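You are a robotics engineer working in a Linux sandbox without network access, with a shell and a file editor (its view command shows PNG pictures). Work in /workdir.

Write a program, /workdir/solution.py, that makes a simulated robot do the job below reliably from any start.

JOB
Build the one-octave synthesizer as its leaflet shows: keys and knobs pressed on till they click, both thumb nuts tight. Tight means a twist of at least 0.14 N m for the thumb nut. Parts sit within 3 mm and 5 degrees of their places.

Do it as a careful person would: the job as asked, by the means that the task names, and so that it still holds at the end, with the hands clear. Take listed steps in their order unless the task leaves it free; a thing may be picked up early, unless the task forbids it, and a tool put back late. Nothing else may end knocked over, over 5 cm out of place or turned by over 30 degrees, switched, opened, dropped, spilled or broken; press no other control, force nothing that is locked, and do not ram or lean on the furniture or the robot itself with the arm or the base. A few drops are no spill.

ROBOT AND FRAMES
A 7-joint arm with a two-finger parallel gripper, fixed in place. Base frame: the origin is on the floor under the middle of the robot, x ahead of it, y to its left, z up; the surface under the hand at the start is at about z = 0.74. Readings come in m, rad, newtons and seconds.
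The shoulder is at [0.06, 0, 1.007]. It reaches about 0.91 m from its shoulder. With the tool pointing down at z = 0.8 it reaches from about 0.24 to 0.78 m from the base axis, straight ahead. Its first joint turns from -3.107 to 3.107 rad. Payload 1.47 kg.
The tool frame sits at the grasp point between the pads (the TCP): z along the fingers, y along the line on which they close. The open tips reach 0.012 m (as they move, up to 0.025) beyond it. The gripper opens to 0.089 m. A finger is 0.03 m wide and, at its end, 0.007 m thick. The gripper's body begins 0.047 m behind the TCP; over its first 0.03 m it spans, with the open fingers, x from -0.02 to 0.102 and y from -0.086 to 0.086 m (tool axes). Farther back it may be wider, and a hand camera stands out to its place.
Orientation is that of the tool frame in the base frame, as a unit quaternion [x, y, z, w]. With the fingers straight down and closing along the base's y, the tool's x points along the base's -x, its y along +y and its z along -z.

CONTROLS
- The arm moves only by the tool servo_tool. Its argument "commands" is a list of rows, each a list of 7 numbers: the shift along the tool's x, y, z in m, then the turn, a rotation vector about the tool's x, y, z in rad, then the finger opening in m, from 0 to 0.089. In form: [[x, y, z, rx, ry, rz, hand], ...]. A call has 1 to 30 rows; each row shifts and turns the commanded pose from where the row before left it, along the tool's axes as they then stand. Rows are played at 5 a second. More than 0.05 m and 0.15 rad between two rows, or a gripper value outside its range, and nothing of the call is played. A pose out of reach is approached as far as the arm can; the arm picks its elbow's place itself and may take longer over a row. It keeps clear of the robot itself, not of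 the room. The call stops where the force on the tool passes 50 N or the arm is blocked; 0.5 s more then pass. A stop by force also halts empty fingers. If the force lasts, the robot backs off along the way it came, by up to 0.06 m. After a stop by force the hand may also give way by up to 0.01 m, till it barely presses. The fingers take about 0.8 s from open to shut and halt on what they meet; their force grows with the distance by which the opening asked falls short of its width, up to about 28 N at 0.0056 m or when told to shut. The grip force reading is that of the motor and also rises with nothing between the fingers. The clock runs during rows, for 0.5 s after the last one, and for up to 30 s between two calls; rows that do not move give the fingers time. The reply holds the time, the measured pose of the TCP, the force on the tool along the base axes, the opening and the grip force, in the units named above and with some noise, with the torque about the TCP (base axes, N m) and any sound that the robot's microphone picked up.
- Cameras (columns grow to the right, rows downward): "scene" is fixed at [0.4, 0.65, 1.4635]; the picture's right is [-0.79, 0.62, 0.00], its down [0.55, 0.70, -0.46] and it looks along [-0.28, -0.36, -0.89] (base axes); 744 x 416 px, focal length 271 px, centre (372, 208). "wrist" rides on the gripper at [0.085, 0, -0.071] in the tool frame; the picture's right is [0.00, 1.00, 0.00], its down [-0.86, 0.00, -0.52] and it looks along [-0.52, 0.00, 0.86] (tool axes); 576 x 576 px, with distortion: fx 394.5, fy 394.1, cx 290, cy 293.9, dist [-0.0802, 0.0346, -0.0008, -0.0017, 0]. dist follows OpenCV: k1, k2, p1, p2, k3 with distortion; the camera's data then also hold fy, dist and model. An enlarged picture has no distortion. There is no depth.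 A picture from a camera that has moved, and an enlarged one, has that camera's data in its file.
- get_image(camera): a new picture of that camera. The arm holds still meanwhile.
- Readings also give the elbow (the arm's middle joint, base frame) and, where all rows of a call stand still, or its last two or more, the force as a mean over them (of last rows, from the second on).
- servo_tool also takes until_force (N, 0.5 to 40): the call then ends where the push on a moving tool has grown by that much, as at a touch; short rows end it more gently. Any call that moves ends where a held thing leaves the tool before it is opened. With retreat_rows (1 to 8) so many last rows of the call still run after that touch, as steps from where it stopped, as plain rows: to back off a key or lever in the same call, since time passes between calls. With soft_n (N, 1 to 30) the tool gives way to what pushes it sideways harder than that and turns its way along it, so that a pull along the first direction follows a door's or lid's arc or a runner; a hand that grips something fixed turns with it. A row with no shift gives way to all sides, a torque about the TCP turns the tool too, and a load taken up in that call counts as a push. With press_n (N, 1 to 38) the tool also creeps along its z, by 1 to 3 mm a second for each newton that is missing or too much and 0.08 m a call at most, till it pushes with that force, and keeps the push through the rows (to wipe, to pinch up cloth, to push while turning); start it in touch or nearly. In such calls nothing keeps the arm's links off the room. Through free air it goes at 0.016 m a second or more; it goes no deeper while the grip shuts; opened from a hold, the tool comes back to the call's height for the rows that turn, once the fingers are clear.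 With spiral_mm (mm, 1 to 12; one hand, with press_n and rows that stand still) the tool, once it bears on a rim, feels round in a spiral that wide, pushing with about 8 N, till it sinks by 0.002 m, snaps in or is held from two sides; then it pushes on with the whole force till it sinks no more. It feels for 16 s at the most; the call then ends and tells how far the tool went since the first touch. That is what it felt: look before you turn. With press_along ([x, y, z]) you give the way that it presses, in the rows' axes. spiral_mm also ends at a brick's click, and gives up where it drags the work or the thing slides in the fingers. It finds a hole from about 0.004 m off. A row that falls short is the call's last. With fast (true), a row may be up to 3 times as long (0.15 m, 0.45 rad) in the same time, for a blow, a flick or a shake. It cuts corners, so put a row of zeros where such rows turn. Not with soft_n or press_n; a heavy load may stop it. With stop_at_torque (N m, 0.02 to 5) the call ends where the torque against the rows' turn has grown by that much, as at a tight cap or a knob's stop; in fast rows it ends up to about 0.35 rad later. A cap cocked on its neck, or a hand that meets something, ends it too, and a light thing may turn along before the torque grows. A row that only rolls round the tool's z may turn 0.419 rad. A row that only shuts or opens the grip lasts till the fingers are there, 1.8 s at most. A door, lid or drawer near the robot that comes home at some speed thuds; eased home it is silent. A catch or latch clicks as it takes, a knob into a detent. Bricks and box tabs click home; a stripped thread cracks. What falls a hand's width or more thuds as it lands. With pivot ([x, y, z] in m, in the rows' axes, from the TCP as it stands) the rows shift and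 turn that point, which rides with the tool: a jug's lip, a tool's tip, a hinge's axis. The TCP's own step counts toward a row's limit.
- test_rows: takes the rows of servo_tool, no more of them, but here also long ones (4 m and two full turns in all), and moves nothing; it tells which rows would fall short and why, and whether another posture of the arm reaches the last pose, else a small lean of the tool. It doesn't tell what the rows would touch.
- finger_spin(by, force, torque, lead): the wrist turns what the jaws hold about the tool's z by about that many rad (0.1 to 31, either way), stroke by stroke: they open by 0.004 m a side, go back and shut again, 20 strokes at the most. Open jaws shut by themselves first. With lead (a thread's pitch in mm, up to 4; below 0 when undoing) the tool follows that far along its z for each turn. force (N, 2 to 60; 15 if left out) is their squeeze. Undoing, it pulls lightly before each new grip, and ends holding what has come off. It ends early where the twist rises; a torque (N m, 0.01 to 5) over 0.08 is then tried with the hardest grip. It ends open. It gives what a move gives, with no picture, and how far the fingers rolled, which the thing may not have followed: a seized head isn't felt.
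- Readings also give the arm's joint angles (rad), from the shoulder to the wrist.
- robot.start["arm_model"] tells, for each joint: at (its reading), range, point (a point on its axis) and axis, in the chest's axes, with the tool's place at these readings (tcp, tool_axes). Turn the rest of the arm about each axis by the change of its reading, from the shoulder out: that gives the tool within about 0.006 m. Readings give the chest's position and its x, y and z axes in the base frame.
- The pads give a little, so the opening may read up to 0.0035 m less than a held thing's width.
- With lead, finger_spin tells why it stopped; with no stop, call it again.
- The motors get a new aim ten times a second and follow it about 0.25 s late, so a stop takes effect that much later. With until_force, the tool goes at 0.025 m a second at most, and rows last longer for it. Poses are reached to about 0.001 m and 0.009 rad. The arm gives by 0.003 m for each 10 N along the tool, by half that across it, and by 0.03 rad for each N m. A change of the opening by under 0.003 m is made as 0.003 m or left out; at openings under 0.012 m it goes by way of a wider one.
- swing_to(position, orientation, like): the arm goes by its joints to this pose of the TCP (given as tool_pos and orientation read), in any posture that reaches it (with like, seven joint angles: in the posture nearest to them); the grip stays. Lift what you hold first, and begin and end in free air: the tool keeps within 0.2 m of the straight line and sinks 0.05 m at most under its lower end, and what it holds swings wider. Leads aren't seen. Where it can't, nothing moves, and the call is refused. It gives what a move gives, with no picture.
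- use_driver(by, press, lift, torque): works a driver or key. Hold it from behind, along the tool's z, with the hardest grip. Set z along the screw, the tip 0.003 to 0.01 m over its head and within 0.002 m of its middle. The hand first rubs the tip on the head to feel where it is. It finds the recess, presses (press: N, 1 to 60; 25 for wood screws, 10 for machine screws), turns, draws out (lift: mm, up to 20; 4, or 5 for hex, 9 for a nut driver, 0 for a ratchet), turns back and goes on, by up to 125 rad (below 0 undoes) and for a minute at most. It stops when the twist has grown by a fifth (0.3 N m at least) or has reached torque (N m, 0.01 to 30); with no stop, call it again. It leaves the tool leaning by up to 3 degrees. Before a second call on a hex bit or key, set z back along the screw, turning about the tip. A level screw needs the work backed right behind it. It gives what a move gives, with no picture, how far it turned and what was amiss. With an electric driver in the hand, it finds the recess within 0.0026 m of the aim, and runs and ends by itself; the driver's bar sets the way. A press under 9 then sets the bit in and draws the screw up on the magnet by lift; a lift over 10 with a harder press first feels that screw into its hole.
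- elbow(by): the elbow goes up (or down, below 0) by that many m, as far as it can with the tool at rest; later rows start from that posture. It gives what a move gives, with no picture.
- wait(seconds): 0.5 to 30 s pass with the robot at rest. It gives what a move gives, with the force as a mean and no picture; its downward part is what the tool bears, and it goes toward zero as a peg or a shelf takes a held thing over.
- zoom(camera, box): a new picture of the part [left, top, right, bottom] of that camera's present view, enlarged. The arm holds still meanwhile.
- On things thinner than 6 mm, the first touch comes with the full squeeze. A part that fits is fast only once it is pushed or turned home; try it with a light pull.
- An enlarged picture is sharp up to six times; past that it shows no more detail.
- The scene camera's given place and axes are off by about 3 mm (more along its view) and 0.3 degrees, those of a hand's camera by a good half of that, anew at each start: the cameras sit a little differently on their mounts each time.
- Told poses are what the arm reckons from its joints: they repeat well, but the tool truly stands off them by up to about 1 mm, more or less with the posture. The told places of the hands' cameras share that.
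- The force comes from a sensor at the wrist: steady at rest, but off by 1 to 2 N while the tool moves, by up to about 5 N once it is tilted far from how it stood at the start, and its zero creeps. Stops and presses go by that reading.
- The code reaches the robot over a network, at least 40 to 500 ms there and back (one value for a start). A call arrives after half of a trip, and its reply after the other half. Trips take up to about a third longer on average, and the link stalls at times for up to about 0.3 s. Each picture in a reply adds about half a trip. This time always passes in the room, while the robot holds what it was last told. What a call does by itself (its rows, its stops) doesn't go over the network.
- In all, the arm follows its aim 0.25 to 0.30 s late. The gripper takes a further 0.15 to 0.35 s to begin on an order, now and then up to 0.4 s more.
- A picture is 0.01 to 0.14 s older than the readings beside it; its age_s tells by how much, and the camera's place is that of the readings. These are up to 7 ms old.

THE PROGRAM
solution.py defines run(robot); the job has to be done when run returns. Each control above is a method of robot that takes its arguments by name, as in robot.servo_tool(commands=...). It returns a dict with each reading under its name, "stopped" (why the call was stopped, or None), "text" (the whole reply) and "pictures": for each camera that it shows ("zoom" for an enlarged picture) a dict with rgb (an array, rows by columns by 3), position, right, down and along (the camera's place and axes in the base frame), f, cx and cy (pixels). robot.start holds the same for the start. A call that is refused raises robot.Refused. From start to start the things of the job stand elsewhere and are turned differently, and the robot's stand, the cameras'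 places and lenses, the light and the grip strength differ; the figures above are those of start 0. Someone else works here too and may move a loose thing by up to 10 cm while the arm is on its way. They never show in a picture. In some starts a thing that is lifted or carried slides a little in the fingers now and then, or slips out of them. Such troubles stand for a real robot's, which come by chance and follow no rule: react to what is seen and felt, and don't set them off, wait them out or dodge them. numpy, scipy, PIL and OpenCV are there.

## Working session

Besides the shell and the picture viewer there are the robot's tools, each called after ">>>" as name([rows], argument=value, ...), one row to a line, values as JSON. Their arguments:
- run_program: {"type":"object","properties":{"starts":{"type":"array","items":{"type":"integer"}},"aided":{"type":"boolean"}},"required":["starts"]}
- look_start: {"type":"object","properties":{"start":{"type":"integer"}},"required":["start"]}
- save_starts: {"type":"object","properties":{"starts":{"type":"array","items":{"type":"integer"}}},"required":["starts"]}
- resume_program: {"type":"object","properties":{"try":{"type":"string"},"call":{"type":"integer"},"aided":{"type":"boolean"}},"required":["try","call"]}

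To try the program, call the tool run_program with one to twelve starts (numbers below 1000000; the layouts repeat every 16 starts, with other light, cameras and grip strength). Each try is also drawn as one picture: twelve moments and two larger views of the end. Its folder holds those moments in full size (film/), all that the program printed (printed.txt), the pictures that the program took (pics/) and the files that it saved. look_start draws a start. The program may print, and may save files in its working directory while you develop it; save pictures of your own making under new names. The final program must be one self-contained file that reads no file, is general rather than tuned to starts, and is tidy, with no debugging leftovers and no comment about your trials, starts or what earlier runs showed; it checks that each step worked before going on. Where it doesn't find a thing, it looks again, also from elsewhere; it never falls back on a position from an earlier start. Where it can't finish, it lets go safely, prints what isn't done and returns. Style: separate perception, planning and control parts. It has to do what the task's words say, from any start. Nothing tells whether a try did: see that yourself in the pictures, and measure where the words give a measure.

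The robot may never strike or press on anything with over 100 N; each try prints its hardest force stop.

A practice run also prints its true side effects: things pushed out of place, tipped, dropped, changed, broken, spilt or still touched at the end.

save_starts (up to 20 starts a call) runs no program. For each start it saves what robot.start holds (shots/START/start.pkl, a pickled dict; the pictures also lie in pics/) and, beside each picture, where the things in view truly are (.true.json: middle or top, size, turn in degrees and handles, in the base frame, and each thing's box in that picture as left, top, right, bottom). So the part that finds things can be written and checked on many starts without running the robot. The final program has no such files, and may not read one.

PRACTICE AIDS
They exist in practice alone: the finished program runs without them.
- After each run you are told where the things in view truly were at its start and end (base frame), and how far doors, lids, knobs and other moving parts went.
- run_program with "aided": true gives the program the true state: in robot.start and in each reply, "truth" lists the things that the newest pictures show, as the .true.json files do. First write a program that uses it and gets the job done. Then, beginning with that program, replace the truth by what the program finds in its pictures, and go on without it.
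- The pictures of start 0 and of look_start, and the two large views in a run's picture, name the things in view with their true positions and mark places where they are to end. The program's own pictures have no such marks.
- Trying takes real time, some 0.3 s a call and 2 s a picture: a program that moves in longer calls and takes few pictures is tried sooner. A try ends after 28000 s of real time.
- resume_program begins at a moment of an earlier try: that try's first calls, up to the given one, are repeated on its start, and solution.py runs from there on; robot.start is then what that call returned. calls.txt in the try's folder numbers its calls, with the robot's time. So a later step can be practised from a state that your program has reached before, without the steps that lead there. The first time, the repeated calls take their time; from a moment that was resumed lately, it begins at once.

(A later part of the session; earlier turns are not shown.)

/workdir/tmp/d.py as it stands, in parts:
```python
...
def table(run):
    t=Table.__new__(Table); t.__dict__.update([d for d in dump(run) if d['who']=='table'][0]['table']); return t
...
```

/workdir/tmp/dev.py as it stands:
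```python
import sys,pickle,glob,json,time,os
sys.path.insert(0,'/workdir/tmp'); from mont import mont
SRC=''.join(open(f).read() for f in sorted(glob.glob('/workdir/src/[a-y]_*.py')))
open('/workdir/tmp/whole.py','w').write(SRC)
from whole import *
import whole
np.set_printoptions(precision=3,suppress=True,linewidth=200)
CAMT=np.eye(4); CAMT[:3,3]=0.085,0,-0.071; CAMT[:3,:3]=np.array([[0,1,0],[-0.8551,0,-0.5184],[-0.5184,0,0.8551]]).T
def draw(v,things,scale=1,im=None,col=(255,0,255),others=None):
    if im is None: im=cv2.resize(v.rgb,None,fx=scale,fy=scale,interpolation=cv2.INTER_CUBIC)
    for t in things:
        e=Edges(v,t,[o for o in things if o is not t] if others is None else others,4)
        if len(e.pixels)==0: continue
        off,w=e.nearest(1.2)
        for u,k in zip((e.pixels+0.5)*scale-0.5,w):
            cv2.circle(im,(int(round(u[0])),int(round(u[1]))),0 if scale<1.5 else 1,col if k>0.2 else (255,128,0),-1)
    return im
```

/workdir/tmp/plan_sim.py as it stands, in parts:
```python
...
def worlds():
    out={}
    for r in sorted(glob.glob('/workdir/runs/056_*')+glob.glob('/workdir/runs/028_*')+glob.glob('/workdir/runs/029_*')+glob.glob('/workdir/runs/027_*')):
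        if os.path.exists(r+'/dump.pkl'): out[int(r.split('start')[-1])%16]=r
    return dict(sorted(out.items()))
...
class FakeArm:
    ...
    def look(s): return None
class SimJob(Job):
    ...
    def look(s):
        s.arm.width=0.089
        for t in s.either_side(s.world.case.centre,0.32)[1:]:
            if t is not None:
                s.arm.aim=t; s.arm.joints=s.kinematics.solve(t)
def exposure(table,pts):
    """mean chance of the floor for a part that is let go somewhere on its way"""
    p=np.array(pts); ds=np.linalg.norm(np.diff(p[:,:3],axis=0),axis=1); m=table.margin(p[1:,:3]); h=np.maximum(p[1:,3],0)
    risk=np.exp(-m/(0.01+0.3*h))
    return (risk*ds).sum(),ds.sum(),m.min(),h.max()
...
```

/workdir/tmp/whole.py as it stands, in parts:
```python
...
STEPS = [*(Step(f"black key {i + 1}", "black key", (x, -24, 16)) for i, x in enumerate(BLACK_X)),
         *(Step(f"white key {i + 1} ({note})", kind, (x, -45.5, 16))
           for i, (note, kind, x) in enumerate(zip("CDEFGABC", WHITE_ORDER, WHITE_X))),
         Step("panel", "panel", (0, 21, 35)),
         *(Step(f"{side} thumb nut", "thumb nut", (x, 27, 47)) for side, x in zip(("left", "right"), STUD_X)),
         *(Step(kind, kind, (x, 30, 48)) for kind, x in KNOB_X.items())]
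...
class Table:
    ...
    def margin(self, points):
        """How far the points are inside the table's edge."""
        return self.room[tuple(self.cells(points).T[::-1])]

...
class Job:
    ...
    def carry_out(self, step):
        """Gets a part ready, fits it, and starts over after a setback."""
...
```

View /workdir/tmp/m.png

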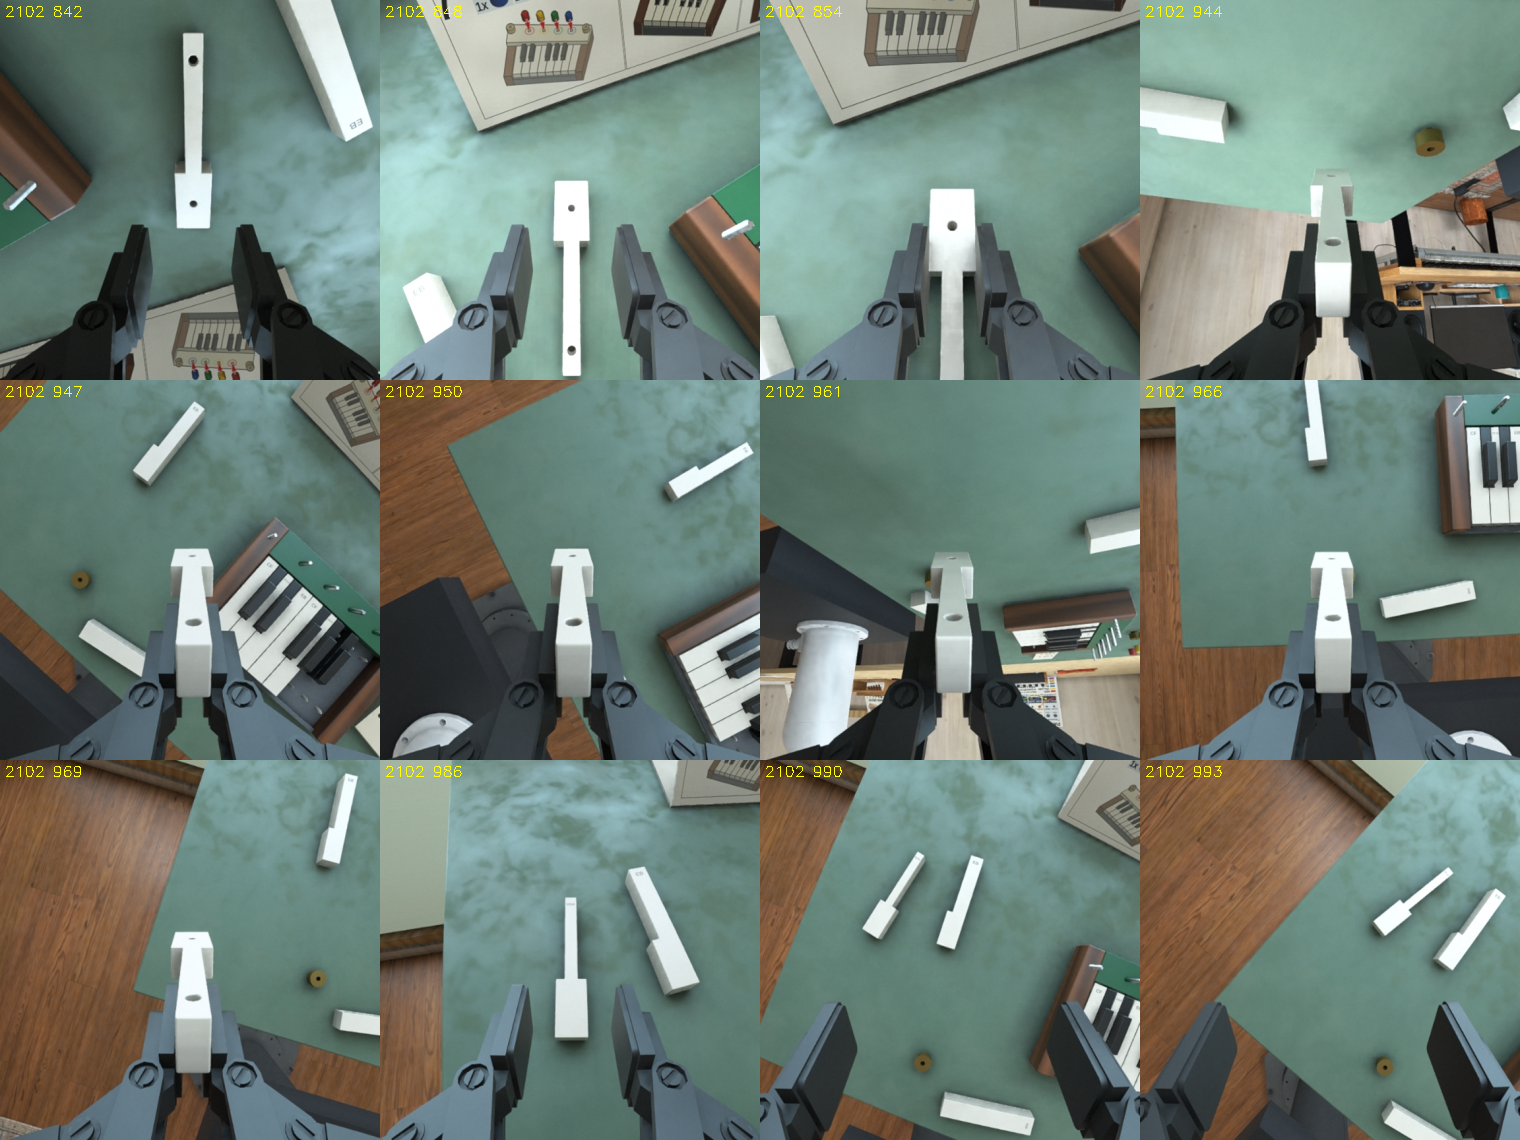

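```bash
cd /workdir && cat tmp/plan_sim.py; sed -n 76,106p src/e_plan.py; sed -n 110,160p src/f_control.py; grep -n "class Table" -A48 src/d_find.py
```

```text
"""offline planning simulator on worlds from dev runs"""
from dev import *
def worlds():
    out={}
    for r in sorted(glob.glob('/workdir/runs/056_*')+glob.glob('/workdir/runs/028_*')+glob.glob('/workdir/runs/029_*')+glob.glob('/workdir/runs/027_*')):
        if os.path.exists(r+'/dump.pkl'): out[int(r.split('start')[-1])%16]=r
    return dict(sorted(out.items()))
def load_world(r):
    D=pickle.load(open(r+'/dump.pkl','rb')); L=pickle.load(open(r+'/log.pkl','rb'))
    table=Table.__new__(Table); table.__dict__.update(next(d for d in D if d['who']=='table')['table'])
    st=[d for d in D if d['who']=='stock']; st=next((d for d in st if len(d['loose'])==20),st[0])
    case=Thing('case',assembly(0),st['fixtures'][0][2])
    w=World(table,case); w.loose=[Thing(k,SHAPES[k],p) for k,_,p,_ in st['loose']]
    return w,L[0][2]
class FakeArm:
    def __init__(s,kin,joints):
        s.kin=kin; s.joints=np.array(joints); s.aim=kin.forward(s.joints)[0]; s.width=0.089; s.held=None; s.camera=CAMT; s.trace=[]; s.calls=0
    pose=property(lambda s:s.aim)
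    def rec(s,tools):
        if s.held: s.trace[-1]['pts']+= [np.r_[transform(t,s.held.centre),lowest([s.held.at(t@s.held.pose)])] for t in tools]
    def move(s,*poses,**k):
        s.calls+=1
        for p in poses:
            d=difference(s.aim,p); n=2+int(np.linalg.norm(d[:3])/0.005+np.linalg.norm(d[3:])/0.05)
            tools=[s.aim@nudge(d*u) for u in np.linspace(0,1,n)]; s.rec(tools)
            for t in tools[::4]+[p]:
                j=s.kin.follow(s.joints,t)
                if j is not None: s.joints=j
            s.aim=p
        return True
    def rise(s,h,guard=None): return s.move(shift(z=h)@s.aim)
    def swing(s,pose,joints):
        s.calls+=1
        s.rec([s.kin.forward(j)[0] for j in np.linspace(s.joints,joints,40)]); s.joints=joints; s.aim=pose; return True
    def grip(s,o): s.width=o if not s.held else s.width
    def release(s,slack): s.held=None; s.width=min(s.width+slack,0.089)
    def look(s): return None
class SimJob(Job):
    def __init__(s,r):
        s.world,start=load_world(r); s.kinematics=Kinematics(start); s.planner=Planner(s.kinematics,CAMT)
        s.arm=FakeArm(s.kinematics,start['joint angles']); s.grasp=None; s.lookouts=[]; s.done=0; s.troubles=[]
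    def pick(s,thing,grasp):
        a=s.arm; a.grip(max(grasp.opening,LOOKING_GAP)); s.travel(short_of(grasp.pose(thing)))
        tool=grasp.pose(thing); a.move(tool); a.width=grasp.width; s.world.forget([thing])
        s.grasp=grasp; t=grasp.turned(thing); a.held=t.at(inverse(tool)@t.pose); a.trace.append(dict(kind=thing.kind,step=s.done,fit=grasp.up is None,pts=[])); a.rise(0.035); return True
    def fit_part(s,step):
        s.travel(s.over_place(step,SAFE_HOVER)); s.arm.move(s.over_place(step,FITTINGS[step.kind].hover)); s.arm.release(0.006); s.arm.rise(0.04)
    def recover(s,setback,attempt):
        s.troubles.append(str(setback))
        if attempt>8: raise Failure('stuck')
        if s.arm.held: s.put_down()
    def run(s):
        for step in STEPS:
            s.look()
            s.carry_out(step); s.done+=1; s.world.case=replace(s.world.case,shape=assembly(s.done))
    def look(s):
        s.arm.width=0.089
        for t in s.either_side(s.world.case.centre,0.32)[1:]:
            if t is not None:
                s.arm.aim=t; s.arm.joints=s.kinematics.solve(t)
def exposure(table,pts):
    """mean chance of the floor for a part that is let go somewhere on its way"""
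    p=np.array(pts); ds=np.linalg.norm(np.diff(p[:,:3],axis=0),axis=1); m=table.margin(p[1:,:3]); h=np.maximum(p[1:,3],0)
    risk=np.exp(-m/(0.01+0.3*h))
    return (risk*ds).sum(),ds.sum(),m.min(),h.max()
if __name__=='__main__':
    import io,contextlib
    tag=sys.argv[1]; sel=[int(a) for a in sys.argv[2:]]; res={}
    for lay,r in worlds().items():
        if sel and lay not in sel: continue
        t0=time.process_time(); j=SimJob(r); err=''
        try:
            with contextlib.redirect_stdout(io.StringIO()): j.run()
        except Failure as e: err=str(e)
        ex=np.array([exposure(j.world.table,t['pts']) for t in j.arm.trace])
        res[lay]=(j.arm.trace,j.world.table.points(j.world.table.outline),j.world.case.corners,ex)
        print(lay,'carries',len(ex),'risk %.3f len %.1f'%(ex[:,0].sum(),ex[:,1].sum()),'off-table',(ex[:,2]<0.005).sum(),'hmax %.2f'%ex[:,3].max(),'calls',j.arm.calls,'cpu %.0f'%(time.process_time()-t0),j.troubles,err,flush=True)
    pickle.dump(res,open(f'/workdir/tmp/sim_{tag}.pkl','wb'))


def clearance(movers, obstacles, far=0.03):
    """The least room, up to `far`, between any of the movers and any of the obstacles."""
    room = far
    for mover in movers:
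        points = mover.points
        for obstacle in obstacles:
            if obstacle.distance(points, 2 * far) < 2 * far:
                room = min(room, obstacle.distance(points, far), mover.distance(obstacle.points, far))
    return room


def lowest(things):
    """The height of the things' lowest point above the table."""
    return min(thing.corners[:, 2].min() for thing in things) - TABLE_Z


def fall_hazard(path, table):
    """The length of a part's path, weighted by how likely a fall from there is to end beyond the table's edge."""
    points = (path[1:] + path[:-1]) / 2
    scatter = 0.01 + 0.3 * np.maximum(points[:, 2] - TABLE_Z, 0)
    return np.linalg.norm(np.diff(path, axis=0), axis=1) @ (np.exp(-table.margin(points) / scatter) + 0.3 * scatter)


def carried(tool, opening, held):
    """The hand at a pose, with what it holds; the pose of `held` is in the tool's frame."""
    return [hand(tool, opening)] + ([held.at(tool @ held.pose)] if held else [])


@dataclass
    def feel_for_hole(self):
        """Feels round in a small spiral, pushing lightly, till the held part sinks."""
        self._note(self.robot.servo_tool(commands=[[0, 0, 0, 0, 0, 0, self.opening]] * 2, press_n=8, spiral_mm=2.5))
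        self.aim = self.pose
        self._check_hold()

    def grip(self, opening):
        if opening != self.opening:
            self.opening = opening
            self._note(self.robot.servo_tool(commands=[[0, 0, 0, 0, 0, 0, float(opening)]]))

    def squeeze(self, least):
        """Shuts the fingers on a part at least this wide. They grow longer as they shut, so they stop if it's gone."""
        if least > 0.04:
            self.grip(least - 0.005)
        if least <= 0.04 or self.width > least:
            self.grip(0.0)

    def drag(self, way):
        """Slides along with a light push on whatever is under the finger tips."""
        rows = self._rows(self.aim, shift(*way) @ self.aim, 0.004)
        self._note(self.robot.servo_tool(commands=np.array(rows).tolist(), press_n=4, until_force=11))
        self.aim = self.pose

    def release(self, slack):
        self.held = None
        self.grip(min(self.width + slack, 0.089))

    def spin(self, torque, pitch):
        """Screws down what is between the fingers, by some turns; gives the twist at which it stuck, if it did."""
        reading = self.robot.finger_spin(by=31, force=15, torque=torque, lead=pitch)
        self._note(reading)
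        self.aim, self.opening = self.pose, self.width
        ending = reading["stopped"] or ""
        slipped = re.search(r"(\d+\.\d+) N m", ending)
        return torque if "torque asked for" in ending else float(slipped[1]) if slipped else 0.0

    def look(self):
        """A picture from the wrist."""
        self._note(self.robot.wait(seconds=0.5))
        view = View(self.robot.get_image(camera="wrist")["pictures"]["wrist"], self.mount, self.table_colour)
        self.looks += 1  # the camera's told place on the tool is averaged over all pictures
        self.camera = self.camera @ nudge(difference(self.camera, inverse(self.pose) @ view.told) / self.looks)
        view.hand = hand(view.told @ inverse(self.camera), max(self.width, 0.0))
        view.load = carried(view.hand.pose, 0.0, self.held)[1:]
        return view


8:class Table:
9-    """A map of the table top within the arm's reach, made from pictures from above."""
10-
11-    CELL = 0.005
12-    SIZE = 440
13-
14-    def __init__(self, views):
15-        points = self.points(np.indices((self.SIZE, self.SIZE)).transpose(2, 1, 0))
16-        seen, bare, wooden = np.zeros((3, self.SIZE, self.SIZE), int)
17-        for view in views:
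18-            pixels = np.float32(view.project(points))
19-            light = np.log(view.smooth.mean(2) + 10)
20-            even = cv2.morphologyEx(light, cv2.MORPH_GRADIENT, np.ones((5, 5))) < 0.2
21-            telling = view.clear & (view.bare | (view.smooth.min(2) < 240))
22-            plain = view.clear & view.bare & even
23-            warm = plain & ((view.tint[..., 1] > 0.13) | (view.smooth[..., 0] > 248))  # pale wood can pass for table
24-            for votes, mask in ((seen, telling), (bare, plain), (wooden, warm)):
25-                votes += cv2.remap(np.uint8(mask), pixels, None, cv2.INTER_NEAREST)
26-        majority = 2 * (bare - wooden) - seen
27-        self.outline = self._outline(np.float32((majority > 0) - 0.2 * (majority < 0)))
28-        self.top = cv2.fillConvexPoly(np.zeros(seen.shape, np.uint8), self.outline, 1) > 0
29-        self.bare = self.top & grow(bare > 0, 1)
30-        self.covered = self.top & (seen > 0) & ~self.bare
31-        self.room = ndimage.distance_transform_edt(self.top) * self.CELL
32-
33-    def _outline(self, evidence):
34-        """The corners of the rectangle of the table's size that takes in most of what looks like table."""
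35-        length, width = (np.array(TABLE_SIZE) + 0.01) / self.CELL / 2
36-        radius, found = int(np.hypot(length, width)) + 1, []
37-        for angle in np.arange(0, 180) * DEG:
38-            corners = np.int32(np.round(rectangle(-length, length, -width, width) @ turn(z=angle)[:2, :2]))
39-            inside = cv2.fillConvexPoly(np.zeros((2 * radius + 1,) * 2, np.float32), corners + radius, 1)
40-            _, score, _, cell = cv2.minMaxLoc(cv2.filter2D(evidence, -1, inside, borderType=cv2.BORDER_CONSTANT))
41-            found.append((score, np.int32(corners + cell)))
42-        return max(found, key=lambda item: item[0])[1]
43-
44-    def points(self, cells):
45-        flat = (np.asarray(cells) - self.SIZE / 2) * self.CELL
46-        return np.concatenate([flat, np.full_like(flat[..., :1], TABLE_Z)], -1)
47-
48-    def cells(self, points):
49-        return np.clip(np.int32(np.round(np.asarray(points)[..., :2] / self.CELL + self.SIZE / 2)), 0, self.SIZE - 1)
50-
51-    def margin(self, points):
52-        """How far the points are inside the table's edge."""
53-        return self.room[tuple(self.cells(points).T[::-1])]
54-
55-    def mask(self, view):
56-        """The pixels of a view that look at the table."""
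```

```bash
cd /workdir && nproc && cat > tmp/t90.py <<'E'
from plan_sim import *
import io,contextlib
r=worlds()[3]; j=SimJob(r)
for t in j.world.loose:
    if t.kind=='black key': print(np.round(t.centre,3), round(float(j.world.table.margin(t.centre)),3))
step=STEPS[0]; j.look(); j.carry_out(step)
for t in j.arm.trace:
    p=np.array(t['pts']); m=j.world.table.margin(p[:,:3])
    print(t['kind'],t['fit'],exposure(j.world.table,p))
    d=np.r_[0,np.cumsum(np.linalg.norm(np.diff(p[:,:3],axis=0),axis=1))]
    for s in np.arange(0,d[-1],0.03):
        i=np.searchsorted(d,s); print('   %.2f'%s,np.round(p[i],3),'%.3f'%m[i])
E
cd tmp && timeout 250 python3 t90.py
```

```text
2
[0.708 0.027 0.746] 0.11
[0.809 0.279 0.746] 0.219
[0.569 0.036 0.746] 0.081
[0.262 0.3   0.746] 0.049
[0.703 0.194 0.746] 0.233
black key False (np.float64(0.012961150377662736), np.float64(0.30314770623306375), np.float64(0.049497474683058325), np.float64(0.07004144682270264))
   0.00 [ 0.262  0.3    0.746 -0.   ] 0.049
   0.03 [0.262 0.3   0.777 0.031] 0.049
   0.06 [0.262 0.3   0.807 0.061] 0.049
   0.09 [0.261 0.32  0.816 0.059] 0.064
   0.12 [0.262 0.35  0.817 0.049] 0.085
   0.15 [0.261 0.38  0.82  0.048] 0.106
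   0.18 [0.263 0.409 0.822 0.052] 0.131
   0.21 [0.267 0.437 0.825 0.063] 0.148
   0.24 [0.26  0.458 0.815 0.06 ] 0.163
   0.27 [0.26  0.458 0.785 0.031] 0.163
   0.30 [0.26  0.458 0.755 0.001] 0.163
black key True (np.float64(0.000174184277206398), np.float64(0.2175904169857829), np.float64(0.16263455967290594), np.float64(0.07799999999999985))
   0.00 [ 0.259  0.458  0.754 -0.   ] 0.163
   0.03 [0.259 0.458 0.785 0.031] 0.163
   0.06 [0.274 0.456 0.803 0.049] 0.170
   0.09 [0.303 0.449 0.811 0.057] 0.187
   0.12 [0.33  0.441 0.818 0.064] 0.198
   0.15 [0.358 0.431 0.826 0.072] 0.212
   0.18 [0.379 0.422 0.828 0.073] 0.219
   0.21 [0.379 0.422 0.795 0.041] 0.219
```

```bash
cd /workdir && cmp solution.py runs/063_start2107/solution.py && cmp solution.py runs/062_start2084/solution.py && echo "final file = tested file"; for r in runs/062_* runs/063_*; do echo "$(basename $r) slips=$(grep -c 'slipped out' $r/printed.txt) missed=$(grep -c "didn't get the " $r/printed.txt) $(tail -1 $r/printed.txt | cut -c1-26)"; done | awk '{print; split($2,a,"="); s+=a[2]; n+=(a[2]>0); split($3,b,"="); m+=b[2]} END {print "slips",s,"in",n,"tries; missed grasps",m}'; grep -nE "open\(|pickle|imwrite|imread|truth|\.json|[Tt]rial|start [0-9]|TODO|debug" solution.py; grep -n "print(" solution.py; grep -n "^import\|^from" solution.py
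```

```text
final file = tested file
062_start2084 slips=0 missed=0 The synthesizer is built.
062_start2085 slips=1 missed=0 The synthesizer is built.
062_start2086 slips=4 missed=0 The synthesizer is built.
062_start2087 slips=3 missed=0 The synthesizer is built.
062_start2088 slips=0 missed=0 The synthesizer is built.
062_start2089 slips=0 missed=0 The synthesizer is built.
062_start2090 slips=0 missed=0 The synthesizer is built.
062_start2091 slips=0 missed=0 The synthesizer is built.
062_start2092 slips=0 missed=0 The synthesizer is built.
062_start2093 slips=3 missed=0 The synthesizer is built.
062_start2094 slips=5 missed=0 The synthesizer is built.
062_start2095 slips=0 missed=1 The synthesizer is built.
063_start2096 slips=1 missed=0 The synthesizer is built.
063_start2097 slips=0 missed=0 The synthesizer is built.
063_start2098 slips=0 missed=1 The synthesizer is built.
063_start2099 slips=1 missed=1 Not done: black key 5, whi
063_start2100 slips=0 missed=0 The synthesizer is built.
063_start2101 slips=0 missed=0 The synthesizer is built.
063_start2102 slips=3 missed=0 The synthesizer is built.
063_start2103 slips=0 missed=0 The synthesizer is built.
063_start2104 slips=0 missed=0 The synthesizer is built.
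063_start2105 slips=0 missed=0 The synthesizer is built.
063_start2106 slips=0 missed=0 The synthesizer is built.
063_start2107 slips=0 missed=1 The synthesizer is built.
slips 21 in 8 tries; missed grasps 4
2375:                print(f"{step.name}: {trouble}")
2413:        print(f"Gave up: {trouble}")
2416:    print("Not done: " + ", ".join(left) if left else "The synthesizer is built.")
6:import re
7:from collections import Counter
8:from contextlib import suppress
9:from dataclasses import dataclass, replace
10:from functools import cache, cached_property
11:from itertools import pairwise, product
13:import cv2
14:import numpy as np
15:from scipy import ndimage
16:from scipy.optimize import least_squares
17:from scipy.spatial.transform import Rotation
```

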